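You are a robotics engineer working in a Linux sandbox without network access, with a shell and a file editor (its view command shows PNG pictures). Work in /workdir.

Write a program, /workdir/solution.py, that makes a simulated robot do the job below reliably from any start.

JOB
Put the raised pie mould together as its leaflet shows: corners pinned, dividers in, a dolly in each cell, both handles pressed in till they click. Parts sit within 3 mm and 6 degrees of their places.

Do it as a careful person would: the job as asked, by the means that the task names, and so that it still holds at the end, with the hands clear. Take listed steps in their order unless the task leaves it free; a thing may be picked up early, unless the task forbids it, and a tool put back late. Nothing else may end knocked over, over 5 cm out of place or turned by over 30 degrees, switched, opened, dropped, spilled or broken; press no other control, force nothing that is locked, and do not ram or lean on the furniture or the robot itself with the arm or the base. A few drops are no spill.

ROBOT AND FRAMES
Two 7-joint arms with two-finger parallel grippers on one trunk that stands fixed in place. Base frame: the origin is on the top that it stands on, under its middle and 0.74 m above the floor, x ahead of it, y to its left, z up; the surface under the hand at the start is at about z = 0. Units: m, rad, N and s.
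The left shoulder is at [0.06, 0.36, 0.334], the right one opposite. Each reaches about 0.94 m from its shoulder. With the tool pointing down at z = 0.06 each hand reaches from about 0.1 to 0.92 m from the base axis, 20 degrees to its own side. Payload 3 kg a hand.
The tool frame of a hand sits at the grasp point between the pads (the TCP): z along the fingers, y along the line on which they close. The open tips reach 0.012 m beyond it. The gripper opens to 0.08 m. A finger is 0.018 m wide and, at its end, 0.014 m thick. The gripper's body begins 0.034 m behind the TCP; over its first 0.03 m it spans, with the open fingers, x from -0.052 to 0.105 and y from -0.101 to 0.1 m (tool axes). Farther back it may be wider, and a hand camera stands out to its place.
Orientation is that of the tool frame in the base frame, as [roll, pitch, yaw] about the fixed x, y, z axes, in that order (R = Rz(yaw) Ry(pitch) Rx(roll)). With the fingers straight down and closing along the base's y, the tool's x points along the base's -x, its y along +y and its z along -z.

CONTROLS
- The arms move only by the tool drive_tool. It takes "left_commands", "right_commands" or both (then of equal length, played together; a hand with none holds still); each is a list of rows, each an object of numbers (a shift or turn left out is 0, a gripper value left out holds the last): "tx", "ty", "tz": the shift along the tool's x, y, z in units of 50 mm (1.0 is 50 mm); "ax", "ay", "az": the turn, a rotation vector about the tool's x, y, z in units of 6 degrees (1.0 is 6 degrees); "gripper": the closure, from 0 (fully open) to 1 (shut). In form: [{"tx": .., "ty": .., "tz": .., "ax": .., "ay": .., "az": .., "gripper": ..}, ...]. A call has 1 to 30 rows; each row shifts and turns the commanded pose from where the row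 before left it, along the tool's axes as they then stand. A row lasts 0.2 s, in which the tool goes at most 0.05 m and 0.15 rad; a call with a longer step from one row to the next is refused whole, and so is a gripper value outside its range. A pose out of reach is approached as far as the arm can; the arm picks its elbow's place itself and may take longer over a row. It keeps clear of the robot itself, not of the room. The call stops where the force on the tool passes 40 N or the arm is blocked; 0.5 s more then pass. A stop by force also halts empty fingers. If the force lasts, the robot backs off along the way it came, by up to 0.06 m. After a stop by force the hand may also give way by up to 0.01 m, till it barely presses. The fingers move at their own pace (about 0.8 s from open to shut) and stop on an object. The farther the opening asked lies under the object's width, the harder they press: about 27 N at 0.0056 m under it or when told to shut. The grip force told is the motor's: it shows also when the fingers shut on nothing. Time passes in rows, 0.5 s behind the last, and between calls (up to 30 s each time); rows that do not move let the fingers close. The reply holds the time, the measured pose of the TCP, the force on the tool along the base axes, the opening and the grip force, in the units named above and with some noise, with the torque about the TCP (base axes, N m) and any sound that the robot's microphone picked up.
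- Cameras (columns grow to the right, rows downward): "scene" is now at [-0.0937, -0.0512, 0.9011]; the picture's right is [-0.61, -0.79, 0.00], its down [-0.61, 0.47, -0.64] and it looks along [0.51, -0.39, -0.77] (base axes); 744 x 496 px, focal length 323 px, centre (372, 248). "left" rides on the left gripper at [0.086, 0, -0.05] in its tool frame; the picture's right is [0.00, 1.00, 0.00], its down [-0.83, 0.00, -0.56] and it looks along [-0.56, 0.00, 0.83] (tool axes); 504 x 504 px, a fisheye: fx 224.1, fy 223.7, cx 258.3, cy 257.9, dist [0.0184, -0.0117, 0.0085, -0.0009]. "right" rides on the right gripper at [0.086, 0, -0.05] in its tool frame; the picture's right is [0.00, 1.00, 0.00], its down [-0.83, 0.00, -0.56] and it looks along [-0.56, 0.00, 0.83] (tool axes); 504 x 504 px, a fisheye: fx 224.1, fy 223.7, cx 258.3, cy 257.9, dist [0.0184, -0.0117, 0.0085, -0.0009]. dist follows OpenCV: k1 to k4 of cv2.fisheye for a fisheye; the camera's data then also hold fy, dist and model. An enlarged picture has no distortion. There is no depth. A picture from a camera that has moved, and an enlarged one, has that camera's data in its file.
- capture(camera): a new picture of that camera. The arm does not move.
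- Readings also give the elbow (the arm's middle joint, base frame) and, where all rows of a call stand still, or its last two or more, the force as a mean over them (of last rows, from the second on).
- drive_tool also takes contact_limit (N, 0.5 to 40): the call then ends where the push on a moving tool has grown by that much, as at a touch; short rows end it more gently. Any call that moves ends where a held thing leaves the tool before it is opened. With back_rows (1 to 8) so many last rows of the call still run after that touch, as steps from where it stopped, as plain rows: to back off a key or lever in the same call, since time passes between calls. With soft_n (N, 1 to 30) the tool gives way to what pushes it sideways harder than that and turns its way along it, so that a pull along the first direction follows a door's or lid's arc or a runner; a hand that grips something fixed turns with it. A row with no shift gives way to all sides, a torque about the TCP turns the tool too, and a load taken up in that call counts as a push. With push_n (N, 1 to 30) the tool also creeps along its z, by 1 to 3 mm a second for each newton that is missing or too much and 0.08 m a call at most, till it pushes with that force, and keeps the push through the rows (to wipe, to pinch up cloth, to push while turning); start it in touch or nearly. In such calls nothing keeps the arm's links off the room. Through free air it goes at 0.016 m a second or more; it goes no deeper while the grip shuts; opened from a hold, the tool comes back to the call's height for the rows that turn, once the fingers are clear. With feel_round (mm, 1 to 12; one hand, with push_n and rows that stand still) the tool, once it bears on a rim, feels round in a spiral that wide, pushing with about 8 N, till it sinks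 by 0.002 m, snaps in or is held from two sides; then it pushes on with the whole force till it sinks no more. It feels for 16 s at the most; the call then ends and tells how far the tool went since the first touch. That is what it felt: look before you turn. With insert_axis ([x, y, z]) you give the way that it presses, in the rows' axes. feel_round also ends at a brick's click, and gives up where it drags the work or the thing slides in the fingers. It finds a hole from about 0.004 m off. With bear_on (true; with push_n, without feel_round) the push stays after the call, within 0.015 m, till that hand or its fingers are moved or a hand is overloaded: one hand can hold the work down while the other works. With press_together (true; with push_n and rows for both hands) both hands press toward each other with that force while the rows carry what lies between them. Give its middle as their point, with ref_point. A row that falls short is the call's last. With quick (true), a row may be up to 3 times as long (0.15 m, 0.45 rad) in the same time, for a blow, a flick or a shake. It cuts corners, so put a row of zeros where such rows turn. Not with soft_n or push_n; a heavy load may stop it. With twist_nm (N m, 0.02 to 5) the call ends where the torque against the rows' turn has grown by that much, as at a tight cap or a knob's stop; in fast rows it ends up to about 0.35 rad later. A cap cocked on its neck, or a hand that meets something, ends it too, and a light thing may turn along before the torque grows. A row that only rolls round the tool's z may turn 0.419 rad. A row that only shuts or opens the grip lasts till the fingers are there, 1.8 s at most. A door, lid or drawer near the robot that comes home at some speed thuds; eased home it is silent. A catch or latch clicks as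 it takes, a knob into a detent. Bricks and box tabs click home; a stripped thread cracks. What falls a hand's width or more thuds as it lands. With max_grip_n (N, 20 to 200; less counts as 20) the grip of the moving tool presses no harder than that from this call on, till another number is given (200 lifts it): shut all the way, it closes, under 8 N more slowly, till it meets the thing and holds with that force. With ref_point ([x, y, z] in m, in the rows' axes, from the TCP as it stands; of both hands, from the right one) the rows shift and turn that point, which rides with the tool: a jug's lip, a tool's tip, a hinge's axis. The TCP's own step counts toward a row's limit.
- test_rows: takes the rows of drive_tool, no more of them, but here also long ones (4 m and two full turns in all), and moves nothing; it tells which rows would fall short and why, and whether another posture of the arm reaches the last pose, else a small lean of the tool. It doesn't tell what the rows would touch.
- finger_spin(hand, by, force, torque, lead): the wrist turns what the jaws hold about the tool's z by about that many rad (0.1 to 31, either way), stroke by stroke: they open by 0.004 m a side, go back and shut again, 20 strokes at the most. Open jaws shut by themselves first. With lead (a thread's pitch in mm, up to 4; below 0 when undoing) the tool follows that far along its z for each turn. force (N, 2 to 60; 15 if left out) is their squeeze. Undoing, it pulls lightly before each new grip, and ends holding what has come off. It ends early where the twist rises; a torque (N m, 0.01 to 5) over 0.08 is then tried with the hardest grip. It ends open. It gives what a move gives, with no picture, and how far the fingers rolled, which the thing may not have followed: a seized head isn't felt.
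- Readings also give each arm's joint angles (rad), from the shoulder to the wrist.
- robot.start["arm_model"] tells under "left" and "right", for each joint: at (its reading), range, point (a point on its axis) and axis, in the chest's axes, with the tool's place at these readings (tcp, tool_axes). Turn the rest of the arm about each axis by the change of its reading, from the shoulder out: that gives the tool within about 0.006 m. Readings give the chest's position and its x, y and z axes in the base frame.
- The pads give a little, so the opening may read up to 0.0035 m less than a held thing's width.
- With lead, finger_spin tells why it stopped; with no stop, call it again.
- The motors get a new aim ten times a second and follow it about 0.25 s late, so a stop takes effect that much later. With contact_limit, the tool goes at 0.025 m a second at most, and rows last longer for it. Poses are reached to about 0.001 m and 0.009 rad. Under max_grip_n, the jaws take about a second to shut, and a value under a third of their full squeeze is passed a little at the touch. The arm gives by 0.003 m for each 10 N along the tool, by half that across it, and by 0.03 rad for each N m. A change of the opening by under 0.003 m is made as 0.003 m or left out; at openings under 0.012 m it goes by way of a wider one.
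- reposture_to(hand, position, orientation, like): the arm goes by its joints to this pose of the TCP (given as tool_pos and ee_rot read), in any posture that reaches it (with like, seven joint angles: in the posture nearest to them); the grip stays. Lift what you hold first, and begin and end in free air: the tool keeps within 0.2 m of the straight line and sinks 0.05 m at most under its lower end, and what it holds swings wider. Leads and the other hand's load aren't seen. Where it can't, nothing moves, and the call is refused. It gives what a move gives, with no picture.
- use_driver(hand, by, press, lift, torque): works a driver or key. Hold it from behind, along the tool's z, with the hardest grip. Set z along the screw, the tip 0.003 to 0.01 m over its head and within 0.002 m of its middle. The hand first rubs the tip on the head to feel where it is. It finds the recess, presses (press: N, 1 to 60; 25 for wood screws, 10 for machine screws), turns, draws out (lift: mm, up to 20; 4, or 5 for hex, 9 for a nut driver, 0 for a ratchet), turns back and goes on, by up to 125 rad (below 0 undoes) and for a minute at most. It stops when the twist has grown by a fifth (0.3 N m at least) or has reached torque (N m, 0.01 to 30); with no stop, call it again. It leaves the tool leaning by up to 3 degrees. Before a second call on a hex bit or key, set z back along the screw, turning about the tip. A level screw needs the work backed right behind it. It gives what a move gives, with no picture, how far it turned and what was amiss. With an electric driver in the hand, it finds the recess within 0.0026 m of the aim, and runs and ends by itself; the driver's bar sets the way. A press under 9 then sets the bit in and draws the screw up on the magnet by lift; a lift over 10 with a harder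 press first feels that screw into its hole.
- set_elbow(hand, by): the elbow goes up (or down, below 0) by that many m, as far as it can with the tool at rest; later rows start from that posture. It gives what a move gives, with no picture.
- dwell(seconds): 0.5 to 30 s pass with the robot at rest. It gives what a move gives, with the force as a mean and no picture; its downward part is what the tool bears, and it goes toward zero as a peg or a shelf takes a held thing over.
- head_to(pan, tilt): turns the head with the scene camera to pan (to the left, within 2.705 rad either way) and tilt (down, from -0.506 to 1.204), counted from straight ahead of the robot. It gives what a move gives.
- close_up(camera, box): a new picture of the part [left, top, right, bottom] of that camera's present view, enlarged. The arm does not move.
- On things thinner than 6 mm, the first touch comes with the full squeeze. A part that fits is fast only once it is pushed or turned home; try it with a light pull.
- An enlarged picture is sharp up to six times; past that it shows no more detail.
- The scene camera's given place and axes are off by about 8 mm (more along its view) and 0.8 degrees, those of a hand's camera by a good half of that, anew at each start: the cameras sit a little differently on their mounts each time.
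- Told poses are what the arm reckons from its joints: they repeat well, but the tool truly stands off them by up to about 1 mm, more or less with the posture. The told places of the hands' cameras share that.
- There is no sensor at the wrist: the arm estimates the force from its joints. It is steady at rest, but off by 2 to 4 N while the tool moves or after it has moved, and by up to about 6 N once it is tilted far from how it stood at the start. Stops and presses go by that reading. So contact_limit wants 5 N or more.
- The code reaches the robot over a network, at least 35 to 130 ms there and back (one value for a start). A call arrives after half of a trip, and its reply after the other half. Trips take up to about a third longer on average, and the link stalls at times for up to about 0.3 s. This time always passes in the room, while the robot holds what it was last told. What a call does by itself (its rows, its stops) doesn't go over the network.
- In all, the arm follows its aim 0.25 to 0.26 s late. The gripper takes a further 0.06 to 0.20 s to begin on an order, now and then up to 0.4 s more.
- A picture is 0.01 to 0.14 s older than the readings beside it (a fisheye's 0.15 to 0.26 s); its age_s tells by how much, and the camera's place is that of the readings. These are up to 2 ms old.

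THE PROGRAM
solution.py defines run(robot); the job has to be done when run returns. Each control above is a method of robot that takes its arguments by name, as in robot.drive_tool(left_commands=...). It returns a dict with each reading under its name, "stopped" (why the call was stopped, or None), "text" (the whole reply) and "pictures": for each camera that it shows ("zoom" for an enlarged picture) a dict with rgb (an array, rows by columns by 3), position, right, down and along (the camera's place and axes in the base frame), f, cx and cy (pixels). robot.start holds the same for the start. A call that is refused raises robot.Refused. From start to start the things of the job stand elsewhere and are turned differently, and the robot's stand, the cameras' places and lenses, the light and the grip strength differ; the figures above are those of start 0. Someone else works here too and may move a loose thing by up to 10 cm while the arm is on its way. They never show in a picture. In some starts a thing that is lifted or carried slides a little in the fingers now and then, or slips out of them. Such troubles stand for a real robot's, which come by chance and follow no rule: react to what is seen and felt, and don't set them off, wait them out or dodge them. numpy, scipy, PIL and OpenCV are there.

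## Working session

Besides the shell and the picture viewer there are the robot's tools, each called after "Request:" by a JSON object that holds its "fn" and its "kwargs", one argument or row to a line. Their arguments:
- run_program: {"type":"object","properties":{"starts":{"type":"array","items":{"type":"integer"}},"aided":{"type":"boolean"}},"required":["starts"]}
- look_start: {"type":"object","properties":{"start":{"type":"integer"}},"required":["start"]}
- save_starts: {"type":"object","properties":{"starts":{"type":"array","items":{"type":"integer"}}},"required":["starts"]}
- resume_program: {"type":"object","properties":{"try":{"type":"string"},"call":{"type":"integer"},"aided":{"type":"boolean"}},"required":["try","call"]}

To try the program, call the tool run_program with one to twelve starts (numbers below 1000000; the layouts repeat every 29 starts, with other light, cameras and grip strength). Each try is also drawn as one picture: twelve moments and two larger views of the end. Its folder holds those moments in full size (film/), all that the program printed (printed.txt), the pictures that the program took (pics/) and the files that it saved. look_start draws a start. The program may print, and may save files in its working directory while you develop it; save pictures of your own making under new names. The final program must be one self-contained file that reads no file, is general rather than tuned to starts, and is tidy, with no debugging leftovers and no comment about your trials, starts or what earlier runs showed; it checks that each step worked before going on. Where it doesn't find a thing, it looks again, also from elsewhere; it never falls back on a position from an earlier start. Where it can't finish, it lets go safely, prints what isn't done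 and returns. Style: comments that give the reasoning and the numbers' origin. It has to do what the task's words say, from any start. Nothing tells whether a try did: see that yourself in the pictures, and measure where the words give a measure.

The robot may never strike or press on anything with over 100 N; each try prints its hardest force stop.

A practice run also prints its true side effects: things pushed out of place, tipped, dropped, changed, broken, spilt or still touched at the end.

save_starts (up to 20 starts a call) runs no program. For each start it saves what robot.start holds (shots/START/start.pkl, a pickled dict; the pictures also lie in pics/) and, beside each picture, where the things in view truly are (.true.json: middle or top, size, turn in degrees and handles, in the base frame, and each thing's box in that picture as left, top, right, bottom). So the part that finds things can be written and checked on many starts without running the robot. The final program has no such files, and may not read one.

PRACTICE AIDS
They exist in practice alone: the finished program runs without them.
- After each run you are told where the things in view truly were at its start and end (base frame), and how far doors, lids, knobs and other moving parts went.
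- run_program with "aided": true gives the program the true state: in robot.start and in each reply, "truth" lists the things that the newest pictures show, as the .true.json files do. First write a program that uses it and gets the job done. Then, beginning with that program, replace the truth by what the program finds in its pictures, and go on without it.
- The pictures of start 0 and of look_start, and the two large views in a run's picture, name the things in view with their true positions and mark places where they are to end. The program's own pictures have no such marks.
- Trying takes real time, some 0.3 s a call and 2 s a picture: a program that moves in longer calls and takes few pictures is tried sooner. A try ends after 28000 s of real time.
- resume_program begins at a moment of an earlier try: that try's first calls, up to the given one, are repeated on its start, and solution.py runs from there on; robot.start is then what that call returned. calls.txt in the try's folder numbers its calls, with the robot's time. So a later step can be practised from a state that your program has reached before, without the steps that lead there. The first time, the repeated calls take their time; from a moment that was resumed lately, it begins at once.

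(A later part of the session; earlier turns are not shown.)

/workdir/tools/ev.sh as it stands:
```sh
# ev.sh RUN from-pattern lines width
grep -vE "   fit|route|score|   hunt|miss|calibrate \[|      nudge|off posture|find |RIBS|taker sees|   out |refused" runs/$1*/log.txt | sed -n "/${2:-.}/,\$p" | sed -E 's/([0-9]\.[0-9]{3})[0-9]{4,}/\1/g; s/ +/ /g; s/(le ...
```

Request:
{"fn": "run_program", "kwargs": {
  "starts": [206,207,208,209,210,211,212,213,214,215,216,217]
}}

```text
start 206: the program ran to its end; ended at 698 s after 419 calls; force stops 0; side effects: none; picture: runs/059_start206/film.png
truly, at the start (base frame, m): mould base middle [0.329, -0.203, 0.007], turned -90.0 degrees; long mould wall middle [0.419, 0.056, 0.044], turned -95.0 degrees; short mould wall middle [0.364, 0.117, 0.044], turned -95.0 degrees; copper divider middle [0.304, 0.122, 0.048], turned -95.0 degrees; long mould wall middle [0.479, 0.051, 0.044], turned -95.0 degrees; short mould wall middle [0.355, 0.005, 0.044], turned -95.0 degrees; copper divider middle [0.295, 0.01, 0.048], turned -95.0 degrees; corner pin middle [0.399, -0.455, 0.048], turned -104.0 degrees; corner pin middle [0.387, -0.496, 0.048], turned -104.0 degrees; corner pin middle [0.444, -0.465, 0.048], turned -104.0 degrees; corner pin middle [0.432, -0.507, 0.048], turned -104.0 degrees; pie dolly middle [0.225, -0.194, 0.045], turned -104.0 degrees; pie dolly middle [0.459, -0.29, 0.045], turned 165.0 degrees; pie dolly middle [0.22, -0.497, 0.045], turned -42.0 degrees; mould handle middle [0.36, -0.425, 0.043], turned -14.0 degrees; mould handle middle [0.34, -0.504, 0.043], turned -14.0 degrees
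truly, at the end (base frame, m): mould base middle [0.329, -0.203, 0.007], turned -90.0 degrees; long mould wall middle [0.361, -0.204, 0.04], turned -90.0 degrees; short mould wall middle [0.329, -0.113, 0.04], turned 180.0 degrees; copper divider middle [0.329, -0.175, 0.053], turned 180.0 degrees; long mould wall middle [0.297, -0.204, 0.04], turned 90.0 degrees; short mould wall middle [0.329, -0.294, 0.04], turned 180.0 degrees; copper divider middle [0.329, -0.233, 0.053], turned 180.0 degrees; corner pin middle [0.362, -0.114, 0.049], turned -45.0 degrees; corner pin middle [0.361, -0.294, 0.049], turned -135.0 degrees; corner pin middle [0.298, -0.113, 0.049], turned -68.0 degrees; corner pin middle [0.297, -0.294, 0.049], turned -114.0 degrees; pie dolly middle [0.33, -0.144, 0.059], turned -90.0 degrees; pie dolly middle [0.33, -0.204, 0.059], turned 180.0 degrees; pie dolly middle [0.329, -0.263, 0.059], turned 180.0 degrees; mould handle middle [0.33, -0.083, 0.025], turned 90.0 degrees; mould handle middle [0.328, -0.323, 0.025], turned -90.0 degrees
The mould is together: every part is in its place and both handles have clicked.

start 207: the program ran to its end; ended at 683 s after 414 calls; force stops 0; side effects: none; picture: runs/059_start207/film.png
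truly, at the start (base frame, m): mould base middle [0.378, -0.201, 0.007], turned -92.0 degrees; long mould wall middle [0.261, 0.079, 0.044], turned -80.0 degrees; short mould wall middle [0.192, 0.124, 0.044], turned -80.0 degrees; copper divider middle [0.133, 0.113, 0.048], turned -80.0 degrees; long mould wall middle [0.32, 0.09, 0.044], turned -80.0 degrees; short mould wall middle [0.212, 0.014, 0.044], turned -80.0 degrees; copper divider middle [0.153, 0.003, 0.048], turned -80.0 degrees; corner pin middle [0.402, -0.405, 0.048], turned -92.0 degrees; corner pin middle [0.4, -0.449, 0.048], turned -92.0 degrees; corner pin middle [0.448, -0.406, 0.048], turned -92.0 degrees; corner pin middle [0.446, -0.449, 0.048], turned -92.0 degrees; pie dolly middle [0.105, -0.142, 0.045], turned -143.0 degrees; pie dolly middle [0.239, -0.141, 0.045], turned 30.0 degrees; pie dolly middle [0.407, -0.535, 0.045], turned 96.0 degrees; mould handle middle [0.358, -0.384, 0.043], turned -2.0 degrees; mould handle middle [0.355, -0.466, 0.043], turned -2.0 degrees
truly, at the end (base frame, m): mould base middle [0.378, -0.201, 0.007], turned -92.0 degrees; long mould wall middle [0.346, -0.199, 0.04], turned 88.0 degrees; short mould wall middle [0.382, -0.11, 0.04], turned 178.0 degrees; copper divider middle [0.378, -0.171, 0.053], turned 178.0 degrees; long mould wall middle [0.41, -0.202, 0.04], turned -92.0 degrees; short mould wall middle [0.375, -0.291, 0.04], turned 177.0 degrees; copper divider middle [0.376, -0.23, 0.053], turned 178.0 degrees; corner pin middle [0.413, -0.111, 0.049], turned -47.0 degrees; corner pin middle [0.406, -0.292, 0.049], turned -92.0 degrees; corner pin middle [0.349, -0.109, 0.049], turned -70.0 degrees; corner pin middle [0.343,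 -0.289, 0.049], turned -90.0 degrees; pie dolly middle [0.378, -0.2, 0.059], turned 87.0 degrees; pie dolly middle [0.38, -0.141, 0.059], turned 88.0 degrees; pie dolly middle [0.375, -0.259, 0.059], turned -92.0 degrees; mould handle middle [0.382, -0.081, 0.025], turned 88.0 degrees; mould handle middle [0.373, -0.321, 0.025], turned -92.0 degrees
The mould is together: every part is in its place and both handles have clicked.

start 208: the program ran to its end; ended at 737 s after 428 calls; force stops 0; side effects: none; picture: runs/059_start208/film.png
truly, at the start (base frame, m): mould base middle [0.33, -0.205, 0.007], turned -90.0 degrees; long mould wall middle [0.409, 0.062, 0.044], turned -94.0 degrees; short mould wall middle [0.353, 0.123, 0.044], turned -94.0 degrees; copper divider middle [0.293, 0.127, 0.048], turned -94.0 degrees; long mould wall middle [0.468, 0.057, 0.044], turned -94.0 degrees; short mould wall middle [0.344, 0.011, 0.044], turned -94.0 degrees; copper divider middle [0.285, 0.016, 0.048], turned -94.0 degrees; corner pin middle [0.374, -0.464, 0.048], turned -97.0 degrees; corner pin middle [0.368, -0.507, 0.048], turned -97.0 degrees; corner pin middle [0.42, -0.469, 0.048], turned -97.0 degrees; corner pin middle [0.414, -0.512, 0.048], turned -97.0 degrees; pie dolly middle [0.199, -0.164, 0.045], turned 170.0 degrees; pie dolly middle [0.203, -0.236, 0.045], turned -117.0 degrees; pie dolly middle [0.239, -0.477, 0.045], turned 109.0 degrees; mould handle middle [0.332, -0.44, 0.043], turned -7.0 degrees; mould handle middle [0.322, -0.521, 0.043], turned -7.0 degrees
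truly, at the end (base frame, m): mould base middle [0.326, -0.207, 0.007], turned -90.0 degrees; long mould wall middle [0.358, -0.206, 0.04], turned -90.0 degrees; short mould wall middle [0.326, -0.117, 0.04], turned -180.0 degrees; copper divider middle [0.325, -0.177, 0.053], turned -179.0 degrees; long mould wall middle [0.294, -0.207, 0.04], turned 90.0 degrees; short mould wall middle [0.326, -0.297, 0.04], turned -179.0 degrees; copper divider middle [0.326, -0.235, 0.053], turned -180.0 degrees; corner pin middle [0.358, -0.116, 0.049], turned -45.0 degrees; corner pin middle [0.358, -0.296, 0.049], turned -112.0 degrees; corner pin middle [0.294, -0.117, 0.049], turned -50.0 degrees; corner pin middle [0.295, -0.297, 0.049], turned -158.0 degrees; pie dolly middle [0.326, -0.147, 0.059], turned -180.0 degrees; pie dolly middle [0.327, -0.207, 0.059], turned 91.0 degrees; pie dolly middle [0.327, -0.264, 0.059], turned -179.0 degrees; mould handle middle [0.325, -0.087, 0.025], turned 90.0 degrees; mould handle middle [0.327, -0.327, 0.025], turned -90.0 degrees
The mould is together: every part is in its place and both handles have clicked.

start 209: the program ran to its end; ended at 846 s after 500 calls; force stops 0; side effects: none; picture: runs/059_start209/film.png
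truly, at the start (base frame, m): mould base middle [0.401, -0.21, 0.007], turned 104.0 degrees; long mould wall middle [0.34, 0.084, 0.044], turned -76.0 degrees; short mould wall middle [0.268, 0.124, 0.044], turned -76.0 degrees; copper divider middle [0.21, 0.109, 0.048], turned -76.0 degrees; long mould wall middle [0.398, 0.099, 0.044], turned -76.0 degrees; short mould wall middle [0.296, 0.015, 0.044], turned -76.0 degrees; copper divider middle [0.238, 0.0, 0.048], turned -76.0 degrees; corner pin middle [0.412, -0.457, 0.048], turned -80.0 degrees; corner pin middle [0.419, -0.499, 0.048], turned -80.0 degrees; corner pin middle [0.458, -0.447, 0.048], turned -80.0 degrees; corner pin middle [0.465, -0.491, 0.048], turned -80.0 degrees; pie dolly middle [0.237, -0.423, 0.045], turned 78.0 degrees; pie dolly middle [0.255, -0.322, 0.045], turned 46.0 degrees; pie dolly middle [0.143, -0.476, 0.045], turned -23.0 degrees; mould handle middle [0.365, -0.445, 0.043], turned 10.0 degrees; mould handle middle [0.379, -0.526, 0.043], turned 10.0 degrees
truly, at the end (base frame, m): mould base middle [0.404, -0.222, 0.007], turned 104.0 degrees; long mould wall middle [0.373, -0.23, 0.04], turned 104.0 degrees; short mould wall middle [0.382, -0.135, 0.04], turned -165.0 degrees; copper divider middle [0.397, -0.194, 0.053], turned -166.0 degrees; long mould wall middle [0.435, -0.214, 0.04], turned -76.0 degrees; short mould wall middle [0.426, -0.31, 0.04], turned -166.0 degrees; copper divider middle [0.411, -0.25, 0.053], turned -166.0 degrees; corner pin middle [0.457, -0.302, 0.049], turned -31.0 degrees; corner pin middle [0.396, -0.317, 0.049], turned -116.0 degrees; corner pin middle [0.414, -0.126, 0.049], turned -31.0 degrees; corner pin middle [0.352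, -0.143, 0.049], turned -31.0 degrees; pie dolly middle [0.404, -0.222, 0.059], turned 14.0 degrees; pie dolly middle [0.389, -0.165, 0.059], turned 104.0 degrees; pie dolly middle [0.418, -0.278, 0.059], turned -75.0 degrees; mould handle middle [0.375, -0.106, 0.025], turned 104.0 degrees; mould handle middle [0.433, -0.338, 0.025], turned 104.0 degrees
Looking again, because the pin did not come out freely.
Looking again, because the dolly is not where it was.
The mould is together: every part is in its place and both handles have clicked.

start 210: the program ran to its end; ended at 823 s after 453 calls; force stops 0; side effects: none; picture: runs/059_start210/film.png
truly, at the start (base frame, m): mould base middle [0.276, -0.459, 0.007], turned 81.0 degrees; long mould wall middle [0.421, -0.099, 0.044], turned -91.0 degrees; short mould wall middle [0.362, -0.042, 0.044], turned -91.0 degrees; copper divider middle [0.302, -0.041, 0.048], turned -91.0 degrees; long mould wall middle [0.481, -0.1, 0.044], turned -91.0 degrees; short mould wall middle [0.36, -0.154, 0.044], turned -91.0 degrees; copper divider middle [0.3, -0.153, 0.048], turned -91.0 degrees; corner pin middle [0.435, -0.582, 0.048], turned -85.0 degrees; corner pin middle [0.438, -0.625, 0.048], turned -85.0 degrees; corner pin middle [0.481, -0.577, 0.048], turned -85.0 degrees; corner pin middle [0.484, -0.621, 0.048], turned -85.0 degrees; pie dolly middle [0.14, -0.477, 0.045], turned 169.0 degrees; pie dolly middle [0.459, -0.349, 0.045], turned 58.0 degrees; pie dolly middle [0.141, -0.557, 0.045], turned 161.0 degrees; mould handle middle [0.389, -0.567, 0.043], turned 5.0 degrees; mould handle middle [0.396, -0.648, 0.043], turned 5.0 degrees
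truly, at the end (base frame, m): mould base middle [0.276, -0.459, 0.007], turned 81.0 degrees; long mould wall middle [0.307, -0.464, 0.04], turned -99.0 degrees; short mould wall middle [0.261, -0.548, 0.04], turned 170.0 degrees; copper divider middle [0.271, -0.487, 0.053], turned 171.0 degrees; long mould wall middle [0.244, -0.453, 0.04], turned 81.0 degrees; short mould wall middle [0.29, -0.37, 0.04], turned 171.0 degrees; copper divider middle [0.28, -0.43, 0.053], turned 170.0 degrees; corner pin middle [0.321, -0.374, 0.049], turned -145.0 degrees; corner pin middle [0.259, -0.365, 0.049], turned -123.0 degrees; corner pin middle [0.293, -0.553, 0.049], turned -140.0 degrees; corner pin middle [0.23, -0.543, 0.049], turned -145.0 degrees; pie dolly middle [0.285, -0.4, 0.059], turned -100.0 degrees; pie dolly middle [0.266, -0.516, 0.059], turned -9.0 degrees; pie dolly middle [0.276, -0.459, 0.059], turned 171.0 degrees; mould handle middle [0.256, -0.577, 0.025], turned -99.0 degrees; mould handle middle [0.295, -0.34, 0.025], turned -99.0 degrees
The mould is together: every part is in its place and both handles have clicked.

start 211: the program ran to its end; ended at 2739 s after 1147 calls; force stops 0; side effects: mould handle on the floor; picture: runs/059_start211/film.png
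truly, at the start (base frame, m): mould base middle [0.277, -0.462, 0.007], turned -5.0 degrees; long mould wall middle [0.286, -0.164, 0.044], turned -77.0 degrees; short mould wall middle [0.215, -0.123, 0.044], turned -77.0 degrees; copper divider middle [0.157, -0.136, 0.048], turned -77.0 degrees; long mould wall middle [0.345, -0.15, 0.044], turned -77.0 degrees; short mould wall middle [0.24, -0.232, 0.044], turned -77.0 degrees; copper divider middle [0.182, -0.245, 0.048], turned -77.0 degrees; corner pin middle [0.424, -0.619, 0.048], turned -78.0 degrees; corner pin middle [0.432, -0.661, 0.048], turned -78.0 degrees; corner pin middle [0.469, -0.608, 0.048], turned -78.0 degrees; corner pin middle [0.477, -0.651, 0.048], turned -78.0 degrees; pie dolly middle [0.447, -0.326, 0.045], turned -96.0 degrees; pie dolly middle [0.187, -0.609, 0.045], turned 44.0 degrees; pie dolly middle [0.298, -0.665, 0.045], turned 15.0 degrees; mould handle middle [0.376, -0.608, 0.043], turned 12.0 degrees; mould handle middle [0.393, -0.689, 0.043], turned 12.0 degrees
truly, at the end (base frame, m): mould base middle [0.377, -0.525, 0.007], turned 16.0 degrees; long mould wall middle [0.368, -0.495, 0.04], turned 17.0 degrees; short mould wall middle [0.464, -0.5, 0.04], turned 106.0 degrees; copper divider middle [0.405, -0.518, 0.053], turned 107.0 degrees; long mould wall middle [0.387, -0.557, 0.04], turned -164.0 degrees; short mould wall middle [0.291, -0.551, 0.04], turned 106.0 degrees; copper divider middle [0.35, -0.534, 0.053], turned 107.0 degrees; corner pin middle [0.455, -0.47, 0.049], turned -24.0 degrees; corner pin middle [0.282, -0.52, 0.049], turned -129.0 degrees; corner pin middle [0.473, -0.532, 0.049], turned -7.0 degrees; corner pin middle [0.301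, -0.583, 0.049], turned -144.0 degrees; pie dolly middle [0.436, -0.506, 0.059], turned -73.0 degrees; pie dolly middle [0.377, -0.525, 0.059], turned 110.0 degrees; pie dolly middle [0.32, -0.538, 0.059], turned 20.0 degrees; mould handle middle [0.493, -0.491, 0.025], turned 16.0 degrees; mould handle middle [-0.363, -0.472, -0.732], turned -125.0 degrees
Looking again, because the handle does not sit in its place.
Looking again, because the handle is not to be seen.
Looking again, because the handle is not to be seen.
Looking again, because the handle is not to be seen.
Looking again, because the handle is not to be seen.
Looking again, because the handle is not to be seen.
Looking again, because the handle is not to be seen.
Looking again, because the handle is not to be seen.
Not finished, because the handle is not to be seen. Not in place: 1 x handle.

start 212: the program ran to its end; ended at 787 s after 445 calls; force stops 0; side effects: none; picture: runs/059_start212/film.png
truly, at the start (base frame, m): mould base middle [0.272, -0.398, 0.007], turned 175.0 degrees; long mould wall middle [0.351, -0.081, 0.044], turned -97.0 degrees; short mould wall middle [0.298, -0.018, 0.044], turned -97.0 degrees; copper divider middle [0.238, -0.011, 0.048], turned -97.0 degrees; long mould wall middle [0.41, -0.088, 0.044], turned -97.0 degrees; short mould wall middle [0.285, -0.13, 0.044], turned -97.0 degrees; copper divider middle [0.225, -0.122, 0.048], turned -97.0 degrees; corner pin middle [0.426, -0.525, 0.048], turned -89.0 degrees; corner pin middle [0.426, -0.568, 0.048], turned -89.0 degrees; corner pin middle [0.472, -0.523, 0.048], turned -89.0 degrees; corner pin middle [0.472, -0.567, 0.048], turned -89.0 degrees; pie dolly middle [0.189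, -0.534, 0.045], turned -35.0 degrees; pie dolly middle [0.547, -0.598, 0.045], turned -131.0 degrees; pie dolly middle [0.29, -0.564, 0.045], turned -4.0 degrees; mould handle middle [0.381, -0.506, 0.043], turned 1.0 degrees; mould handle middle [0.382, -0.588, 0.043], turned 1.0 degrees
truly, at the end (base frame, m): mould base middle [0.364, -0.377, 0.007], turned -155.0 degrees; long mould wall middle [0.378, -0.405, 0.04], turned -155.0 degrees; short mould wall middle [0.446, -0.338, 0.04], turned 115.0 degrees; copper divider middle [0.39, -0.364, 0.053], turned 115.0 degrees; long mould wall middle [0.35, -0.348, 0.04], turned 25.0 degrees; short mould wall middle [0.282, -0.415, 0.04], turned 115.0 degrees; copper divider middle [0.338, -0.389, 0.053], turned 115.0 degrees; corner pin middle [0.432, -0.31, 0.049], turned -24.0 degrees; corner pin middle [0.269, -0.387, 0.049], turned -133.0 degrees; corner pin middle [0.459, -0.367, 0.049], turned -20.0 degrees; corner pin middle [0.296, -0.444, 0.049], turned -133.0 degrees; pie dolly middle [0.417, -0.352, 0.059], turned 25.0 degrees; pie dolly middle [0.311, -0.402, 0.059], turned -65.0 degrees; pie dolly middle [0.365, -0.378, 0.059], turned 25.0 degrees; mould handle middle [0.255, -0.428, 0.025], turned 26.0 degrees; mould handle middle [0.473, -0.326, 0.025], turned 25.0 degrees
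The mould is together: every part is in its place and both handles have clicked.

start 213: the program ran to its end; ended at 652 s after 390 calls; force stops 0; side effects: none; picture: runs/059_start213/film.png
truly, at the start (base frame, m): mould base middle [0.33, -0.279, 0.007], turned -95.0 degrees; long mould wall middle [0.377, 0.001, 0.044], turned -90.0 degrees; short mould wall middle [0.317, 0.057, 0.044], turned -90.0 degrees; copper divider middle [0.257, 0.058, 0.048], turned -90.0 degrees; long mould wall middle [0.437, 0.001, 0.044], turned -90.0 degrees; short mould wall middle [0.317, -0.055, 0.044], turned -90.0 degrees; copper divider middle [0.257, -0.054, 0.048], turned -90.0 degrees; corner pin middle [0.376, -0.522, 0.048], turned -105.0 degrees; corner pin middle [0.364, -0.564, 0.048], turned -105.0 degrees; corner pin middle [0.421, -0.533, 0.048], turned -105.0 degrees; corner pin middle [0.409, -0.575, 0.048], turned -105.0 degrees; pie dolly middle [0.445, -0.368, 0.045], turned -41.0 degrees; pie dolly middle [0.192, -0.238, 0.045], turned -8.0 degrees; pie dolly middle [0.162, -0.491, 0.045], turned -7.0 degrees; mould handle middle [0.337, -0.492, 0.043], turned -15.0 degrees; mould handle middle [0.317, -0.571, 0.043], turned -15.0 degrees
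truly, at the end (base frame, m): mould base middle [0.33, -0.278, 0.007], turned -95.0 degrees; long mould wall middle [0.362, -0.281, 0.04], turned -95.0 degrees; short mould wall middle [0.338, -0.188, 0.04], turned 175.0 degrees; copper divider middle [0.331, -0.249, 0.053], turned 175.0 degrees; long mould wall middle [0.298, -0.275, 0.04], turned 85.0 degrees; short mould wall middle [0.322, -0.368, 0.04], turned 175.0 degrees; copper divider middle [0.326, -0.307, 0.053], turned 175.0 degrees; corner pin middle [0.37, -0.192, 0.049], turned -57.0 degrees; corner pin middle [0.354, -0.371, 0.049], turned -95.0 degrees; corner pin middle [0.306, -0.185, 0.049], turned -48.0 degrees; corner pin middle [0.29, -0.366, 0.049], turned -96.0 degrees; pie dolly middle [0.33, -0.28, 0.059], turned -5.0 degrees; pie dolly middle [0.335, -0.221, 0.059], turned 0.0 degrees; pie dolly middle [0.323, -0.336, 0.059], turned -95.0 degrees; mould handle middle [0.34, -0.158, 0.025], turned 85.0 degrees; mould handle middle [0.319, -0.397, 0.025], turned 85.0 degrees
The mould is together: every part is in its place and both handles have clicked.

start 214: the program ran to its end; ended at 798 s after 460 calls; force stops 0; side effects: none; picture: runs/059_start214/film.png
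truly, at the start (base frame, m): mould base middle [0.289, -0.246, 0.007], turned -8.0 degrees; long mould wall middle [0.381, -0.005, 0.044], turned -81.0 degrees; short mould wall middle [0.313, 0.04, 0.044], turned -81.0 degrees; copper divider middle [0.254, 0.031, 0.048], turned -81.0 degrees; long mould wall middle [0.44, 0.005, 0.044], turned -81.0 degrees; short mould wall middle [0.331, -0.07, 0.044], turned -81.0 degrees; copper divider middle [0.272, -0.08, 0.048], turned -81.0 degrees; corner pin middle [0.334, -0.545, 0.048], turned -82.0 degrees; corner pin middle [0.339, -0.588, 0.048], turned -82.0 degrees; corner pin middle [0.38, -0.538, 0.048], turned -82.0 degrees; corner pin middle [0.385, -0.581, 0.048], turned -82.0 degrees; pie dolly middle [0.214, -0.535, 0.045], turned -5.0 degrees; pie dolly middle [0.334, -0.375, 0.045], turned 173.0 degrees; pie dolly middle [0.445, -0.449, 0.045], turned -99.0 degrees; mould handle middle [0.287, -0.532, 0.043], turned 8.0 degrees; mould handle middle [0.298, -0.613, 0.043], turned 8.0 degrees
truly, at the end (base frame, m): mould base middle [0.362, -0.257, 0.007], turned -8.0 degrees; long mould wall middle [0.357, -0.289, 0.04], turned 171.0 degrees; short mould wall middle [0.451, -0.27, 0.04], turned -99.0 degrees; copper divider middle [0.391, -0.262, 0.053], turned -98.0 degrees; long mould wall middle [0.367, -0.226, 0.04], turned -8.0 degrees; short mould wall middle [0.273, -0.244, 0.04], turned -98.0 degrees; copper divider middle [0.333, -0.253, 0.053], turned -99.0 degrees; corner pin middle [0.447, -0.302, 0.049], turned -53.0 degrees; corner pin middle [0.269, -0.275, 0.049], turned -98.0 degrees; corner pin middle [0.456, -0.239, 0.049], turned -54.0 degrees; corner pin middle [0.278,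 -0.213, 0.049], turned -75.0 degrees; pie dolly middle [0.304, -0.249, 0.059], turned -8.0 degrees; pie dolly middle [0.42, -0.266, 0.059], turned 172.0 degrees; pie dolly middle [0.36, -0.256, 0.059], turned -98.0 degrees; mould handle middle [0.48, -0.274, 0.025], turned -8.0 degrees; mould handle middle [0.243, -0.239, 0.025], turned 172.0 degrees
Looking again, because the base is not where it was.
The mould is together: every part is in its place and both handles have clicked.

start 215: the program ran to its end; ended at 876 s after 479 calls; force stops 0; side effects: none; picture: runs/059_start215/film.png
truly, at the start (base frame, m): mould base middle [0.148, -0.677, 0.007], turned 118.0 degrees; long mould wall middle [0.346, -0.211, 0.044], turned -93.0 degrees; short mould wall middle [0.29, -0.152, 0.044], turned -93.0 degrees; copper divider middle [0.23, -0.149, 0.048], turned -93.0 degrees; long mould wall middle [0.406, -0.215, 0.044], turned -93.0 degrees; short mould wall middle [0.283, -0.264, 0.044], turned -93.0 degrees; copper divider middle [0.224, -0.261, 0.048], turned -93.0 degrees; corner pin middle [0.39, -0.731, 0.048], turned -91.0 degrees; corner pin middle [0.388, -0.774, 0.048], turned -91.0 degrees; corner pin middle [0.436, -0.731, 0.048], turned -91.0 degrees; corner pin middle [0.435, -0.774, 0.048], turned -91.0 degrees; pie dolly middle [0.259, -0.456, 0.045], turned 167.0 degrees; pie dolly middle [0.326, -0.545, 0.045], turned 99.0 degrees; pie dolly middle [0.398, -0.636, 0.045], turned -147.0 degrees; mould handle middle [0.345, -0.71, 0.043], turned -1.0 degrees; mould handle middle [0.344, -0.792, 0.043], turned -1.0 degrees
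truly, at the end (base frame, m): mould base middle [0.193, -0.67, 0.007], turned 126.0 degrees; long mould wall middle [0.167, -0.689, 0.04], turned 126.0 degrees; short mould wall middle [0.247, -0.742, 0.04], turned -144.0 degrees; copper divider middle [0.21, -0.693, 0.053], turned 36.0 degrees; long mould wall middle [0.219, -0.651, 0.04], turned -53.0 degrees; short mould wall middle [0.139, -0.597, 0.04], turned -144.0 degrees; copper divider middle [0.176, -0.646, 0.053], turned 37.0 degrees; corner pin middle [0.114, -0.616, 0.049], turned -165.0 degrees; corner pin middle [0.165, -0.578, 0.049], turned 172.0 degrees; pie dolly middle [0.229, -0.718, 0.059], turned -144.0 degrees; pie dolly middle [0.193, -0.671, 0.059], turned 36.0 degrees; pie dolly middle [0.158, -0.624, 0.059], turned -143.0 degrees; mould handle middle [0.122, -0.573, 0.025], turned 126.0 degrees; pin block middle [0.392, -0.752, 0.016], turned -91.0 degrees; mould wall stand middle [0.317, -0.21, 0.009], turned -93.0 degrees
Looking again, because the fingers shut to 0.0 mm on the dolly.
Looking again, because the base is not where it was.
The mould is together: every part is in its place and both handles have clicked.

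start 216: the program ran to its end; ended at 886 s after 492 calls; force stops 0; side effects: none; picture: runs/059_start216/film.png
truly, at the start (base frame, m): mould base middle [0.318, -0.467, 0.007], turned -9.0 degrees; long mould wall middle [0.323, -0.184, 0.044], turned -87.0 degrees; short mould wall middle [0.26, -0.132, 0.044], turned -87.0 degrees; copper divider middle [0.2, -0.135, 0.048], turned -87.0 degrees; long mould wall middle [0.383, -0.181, 0.044], turned -87.0 degrees; short mould wall middle [0.266, -0.244, 0.044], turned -87.0 degrees; copper divider middle [0.206, -0.247, 0.048], turned -87.0 degrees; corner pin middle [0.32, -0.668, 0.048], turned -126.0 degrees; corner pin middle [0.294, -0.702, 0.048], turned -126.0 degrees; corner pin middle [0.358, -0.694, 0.048], turned -126.0 degrees; corner pin middle [0.331, -0.729, 0.048], turned -126.0 degrees; pie dolly middle [0.163, -0.612, 0.045], turned 56.0 degrees; pie dolly middle [0.134, -0.749, 0.045], turned 114.0 degrees; pie dolly middle [0.506, -0.765, 0.045], turned 19.0 degrees; mould handle middle [0.295, -0.626, 0.043], turned -36.0 degrees; mould handle middle [0.247, -0.692, 0.043], turned -36.0 degrees
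truly, at the end (base frame, m): mould base middle [0.337, -0.515, 0.007], turned -2.0 degrees; long mould wall middle [0.338, -0.483, 0.04], turned -2.0 degrees; short mould wall middle [0.427, -0.518, 0.04], turned -92.0 degrees; copper divider middle [0.366, -0.516, 0.053], turned 88.0 degrees; long mould wall middle [0.336, -0.547, 0.04], turned 178.0 degrees; short mould wall middle [0.247, -0.512, 0.04], turned 88.0 degrees; copper divider middle [0.308, -0.514, 0.053], turned 88.0 degrees; corner pin middle [0.426, -0.55, 0.049], turned -139.0 degrees; corner pin middle [0.246, -0.543, 0.049], turned -26.0 degrees; corner pin middle [0.428, -0.486, 0.049], turned -127.0 degrees; corner pin middle [0.248, -0.481, 0.049], turned -136.0 degrees; pie dolly middle [0.395, -0.517, 0.059], turned 88.0 degrees; pie dolly middle [0.337, -0.515, 0.059], turned 178.0 degrees; pie dolly middle [0.278, -0.514, 0.059], turned 178.0 degrees; mould handle middle [0.217, -0.511, 0.025], turned 178.0 degrees; mould handle middle [0.457, -0.519, 0.025], turned -2.0 degrees
Looking again, because the pin did not come out freely.
Looking again, because the arm does not get into the posture that was planned.
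The mould is together: every part is in its place and both handles have clicked.

start 217: the program ran to its end; ended at 691 s after 408 calls; force stops 0; side effects: none; picture: runs/059_start217/film.png
truly, at the start (base frame, m): mould base middle [0.241, -0.177, 0.007], turned -174.0 degrees; long mould wall middle [0.394, 0.104, 0.044], turned -82.0 degrees; short mould wall middle [0.327, 0.151, 0.044], turned -82.0 degrees; copper divider middle [0.267, 0.142, 0.048], turned -82.0 degrees; long mould wall middle [0.454, 0.113, 0.044], turned -82.0 degrees; short mould wall middle [0.343, 0.04, 0.044], turned -82.0 degrees; copper divider middle [0.284, 0.031, 0.048], turned -82.0 degrees; corner pin middle [0.439, -0.403, 0.048], turned -97.0 degrees; corner pin middle [0.433, -0.446, 0.048], turned -97.0 degrees; corner pin middle [0.485, -0.408, 0.048], turned -97.0 degrees; corner pin middle [0.479, -0.451, 0.048], turned -97.0 degrees; pie dolly middle [0.444, -0.546, 0.045], turned -127.0 degrees; pie dolly middle [0.281, -0.368, 0.045], turned -146.0 degrees; pie dolly middle [0.252, -0.457, 0.045], turned -77.0 degrees; mould handle middle [0.397, -0.378, 0.043], turned -7.0 degrees; mould handle middle [0.387, -0.459, 0.043], turned -7.0 degrees
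truly, at the end (base frame, m): mould base middle [0.314, -0.168, 0.007], turned -174.0 degrees; long mould wall middle [0.318, -0.2, 0.04], turned -174.0 degrees; short mould wall middle [0.404, -0.158, 0.04], turned -84.0 degrees; copper divider middle [0.343, -0.166, 0.053], turned -84.0 degrees; long mould wall middle [0.311, -0.136, 0.04], turned 6.0 degrees; short mould wall middle [0.225, -0.178, 0.04], turned -84.0 degrees; copper divider middle [0.286, -0.171, 0.053], turned -84.0 degrees; corner pin middle [0.401, -0.127, 0.049], turned -41.0 degrees; corner pin middle [0.222, -0.146, 0.049], turned -38.0 degrees; corner pin middle [0.408, -0.19, 0.049], turned -38.0 degrees; corner pin middle [0.228, -0.209, 0.049], turned -38.0 degrees; pie dolly middle [0.255, -0.174, 0.059], turned -174.0 degrees; pie dolly middle [0.373, -0.162, 0.059], turned -174.0 degrees; pie dolly middle [0.315, -0.168, 0.059], turned -84.0 degrees; mould handle middle [0.434, -0.156, 0.025], turned 6.0 degrees; mould handle middle [0.195, -0.181, 0.025], turned -174.0 degrees
The mould is together: every part is in its place and both handles have clicked.
```

```bash
cd /workdir; sh tools/ev.sh 059_start211 "MOVE handle" 34 190; echo; sh tools/ev.sh 059_start215 "MOVE handle" 24 150; grep -h "ASIDE" runs/059*/log.txt; grep FAIL /tmp/mc0.txt; wc -l /tmp/mc0.txt
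```

```text
[89] MOVE handle base [0.12 0. ] cost 3.8 lean 0.30 t 675.8
[91] gap 0.048 [ 0.6 -1. 1.8]
[94] binds 6.345 [ 1. -0.2 0.2]
[94] binds 6.243 [ 1.1 -1.2 0.9]
[94] FEEL time: 715.6 right joints allow a turn about the tool's z of: [2.967, -4.189] the right tool went since the first touch: [0.0016, -0.0005, -0.0071] stopped in row 2 (right hand): it
[94] STOP stopped in row 2 (right hand): it sank and bears again, or is held from two sides; the commanded pose is now the measured one [ 0.9 -1.3 1.3] 0.048
[94] seat [ 0.102 2.615 -0.745] [ 1.2 -1. 0.8]
[94] press 0.0399 [-1.8 0. 9.9] False
[94] press 0.0398 [-3.9 0.3 15.4] False
[94] press 0.0397 [-5.8 0.7 21.2] False
[94] HEARD heard: snap 721.7
[94] press 0.0385 [-9.7 0.5 24.7] True
[96] tow 11.092 [ 0.015 -0.045] 0.299
[98] gap 0.0662 [ 0.6 -0.2 0.4]
[98] towed [-2.8 3.9 4.4] 0.0662 [0. 0.001 0.001]
[99] MOVE handle base [-0.12 0. ] cost 9.8 lean 1.00 t 781.1
[101] gap 0.0475 [ 0.2 -2.4 1.6]
[104] binds 13.662 [-2.1 2. -0.3]
[104] binds 13.462 [-3.2 2.6 -1.7]
[104] FEEL time: 829.6 right joints allow a turn about the tool's z of: [3.84, -2.793] the right tool went since the first touch: [-0.0034, -0.0002, -0.0074] stopped in row 2 (right hand): i
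[104] STOP stopped in row 2 (right hand): it sank and bears again, or is held from two sides; the commanded pose is now the measured one [-0.3 1.6 1.8] 0.0473
[104] binds 6.182 [-1. -0.1 1.9]
[104] FEEL time: 847.7 right joints allow a turn about the tool's z of: [3.84, -2.967] the right tool went since the first touch: [0.0007, 0.0007, -0.0007] [-7.9 -0.6 8.3]
[104] seat [0.608 1.932 5.374] [-4. -1. 2.1]
[104] binds 5.366 [-4. -1. 2.1]
[105] SLID 0
[107] seat [-0.409 -0.592 -4.775] [-1.4 1.6 -0.6]
[107] press 0.0562 [-1.5 1.5 6.7] False
[107] press 0.0562 [-1.5 1.1 14.3] False
[107] press 0.0562 [-1.9 0.5 21.5] False
[107] press 0.0557 [-3.7 -0.2 27.8] False
[107] press 0.0544 [-6. -0.9 24.4] False
[107] press 0.0516 [-7.4 -2.7 29.3] False
[107] press 0.0497 [-9.6 -2.9 30.6] False

[93] MOVE handle base [0.12 0. ] cost 4.8 lean -0.20 t 693.2
[95] gap 0.0471 [ 0.3 -0.6 -1.2]
[98] seat [-0.04 -0.004 1.903] [-1.7 -1.2 -0.8]
[98] press 0.0439 [-2.3 -0.2 3.6] False
[98] press 0.0438 [-3.5 1.2 9.5] False
[98] press 0.0438 [-4.5 2.5 14.7] False
[98] HEARD heard: snap 731.0
[98] press 0.0425 [-6.3 3.4 17.8] True
[99] tow 9.000 None None
[99] tow 9.000 None None
[99] MOVE handle None [ 0.41 -0.36] cost 1.9 lean 0.30 t 736.3
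[101] gap 0.0159 [ 0.8 -1.4 -1.6]
[103] seat [-0.59 -0.536 -0.06 ] [-2. -1.5 -2. ]
[103] MOVE handle base [-0.12 0. ] cost 7.5 lean 0.30 t 792.0
[105] gap 0.048 [-1.3 -1.2 -2.9]
[107] TROUBLE the base is not where it was
[112] HOLD handle [ 1.405 -0.272 0.089] [-0.001 -0.019 -0.013] 0.81 119 same 0.73 93
[112] MOVE handle base [-0.12 0. ] cost 5.6 lean 0.31 t 844.5
[115] seat [-0.095 -0.301 0.8 ] [-1.5 -1.2 -2.2]
[115] HEARD heard: snap 869.4
[115] press 0.04 [ 0.6 -1.5 4.7] True
[116] cpu 307.767
32 /tmp/mc0.txt
```

View /workdir/runs/059_start215/film.png

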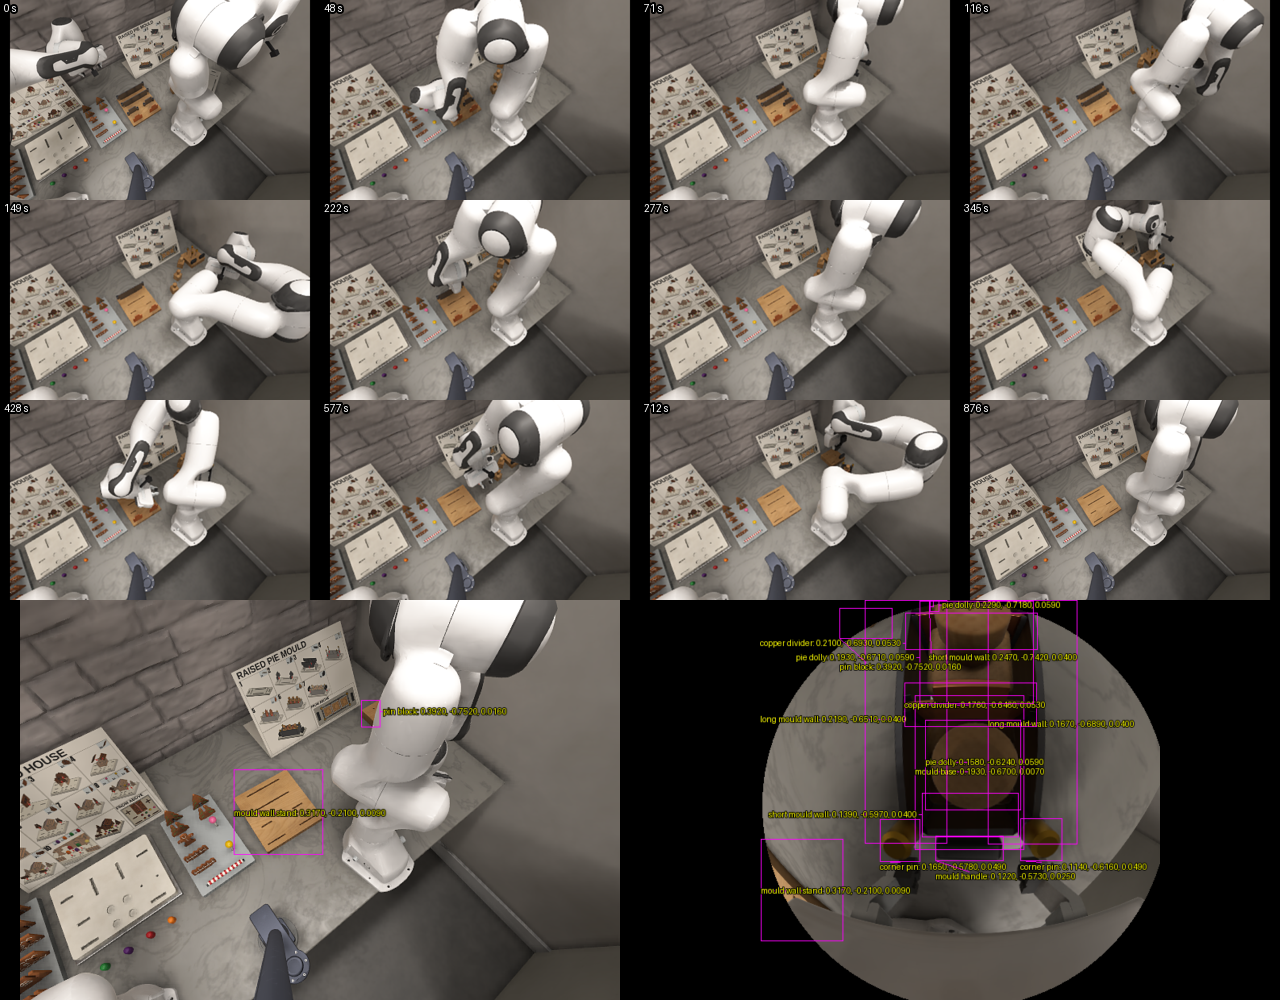

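```bash
cd /workdir && pgrep -af "exp/mc.py"; wc -l /tmp/mc0.txt; wc -l src/*; tail -n 25 runs/059_start215/printed.txt | cut -c1-220; tail -n 12 runs/059_start215/calls.txt | cut -c1-220
```

```text
32 /tmp/mc0.txt
   107 src/a_head.py
   110 src/b_shape.py
   260 src/c_parts.py
   153 src/d_view.py
   360 src/e_scene.py
   207 src/e_stray.py
   209 src/f_arm.py
   330 src/g_plan.py
   299 src/g_rescue.py
   146 src/h_robot.py
   750 src/i_job.py
  2931 total
Looking again, because the fingers shut to 0.0 mm on the dolly.
Looking again, because the base is not where it was.
The mould is together: every part is in its place and both handles have clicked.
465 866.2 s drive_tool
466 867.9 s drive_tool
467 868.7 s drive_tool
468 869.4 s drive_tool
469 870.2 s drive_tool
470 871.2 s drive_tool
471 872.5 s drive_tool
472 872.6 s close_up
473 873.6 s drive_tool
474 874.3 s drive_tool
475 875.1 s drive_tool
476 875.9 s reposture_to
```

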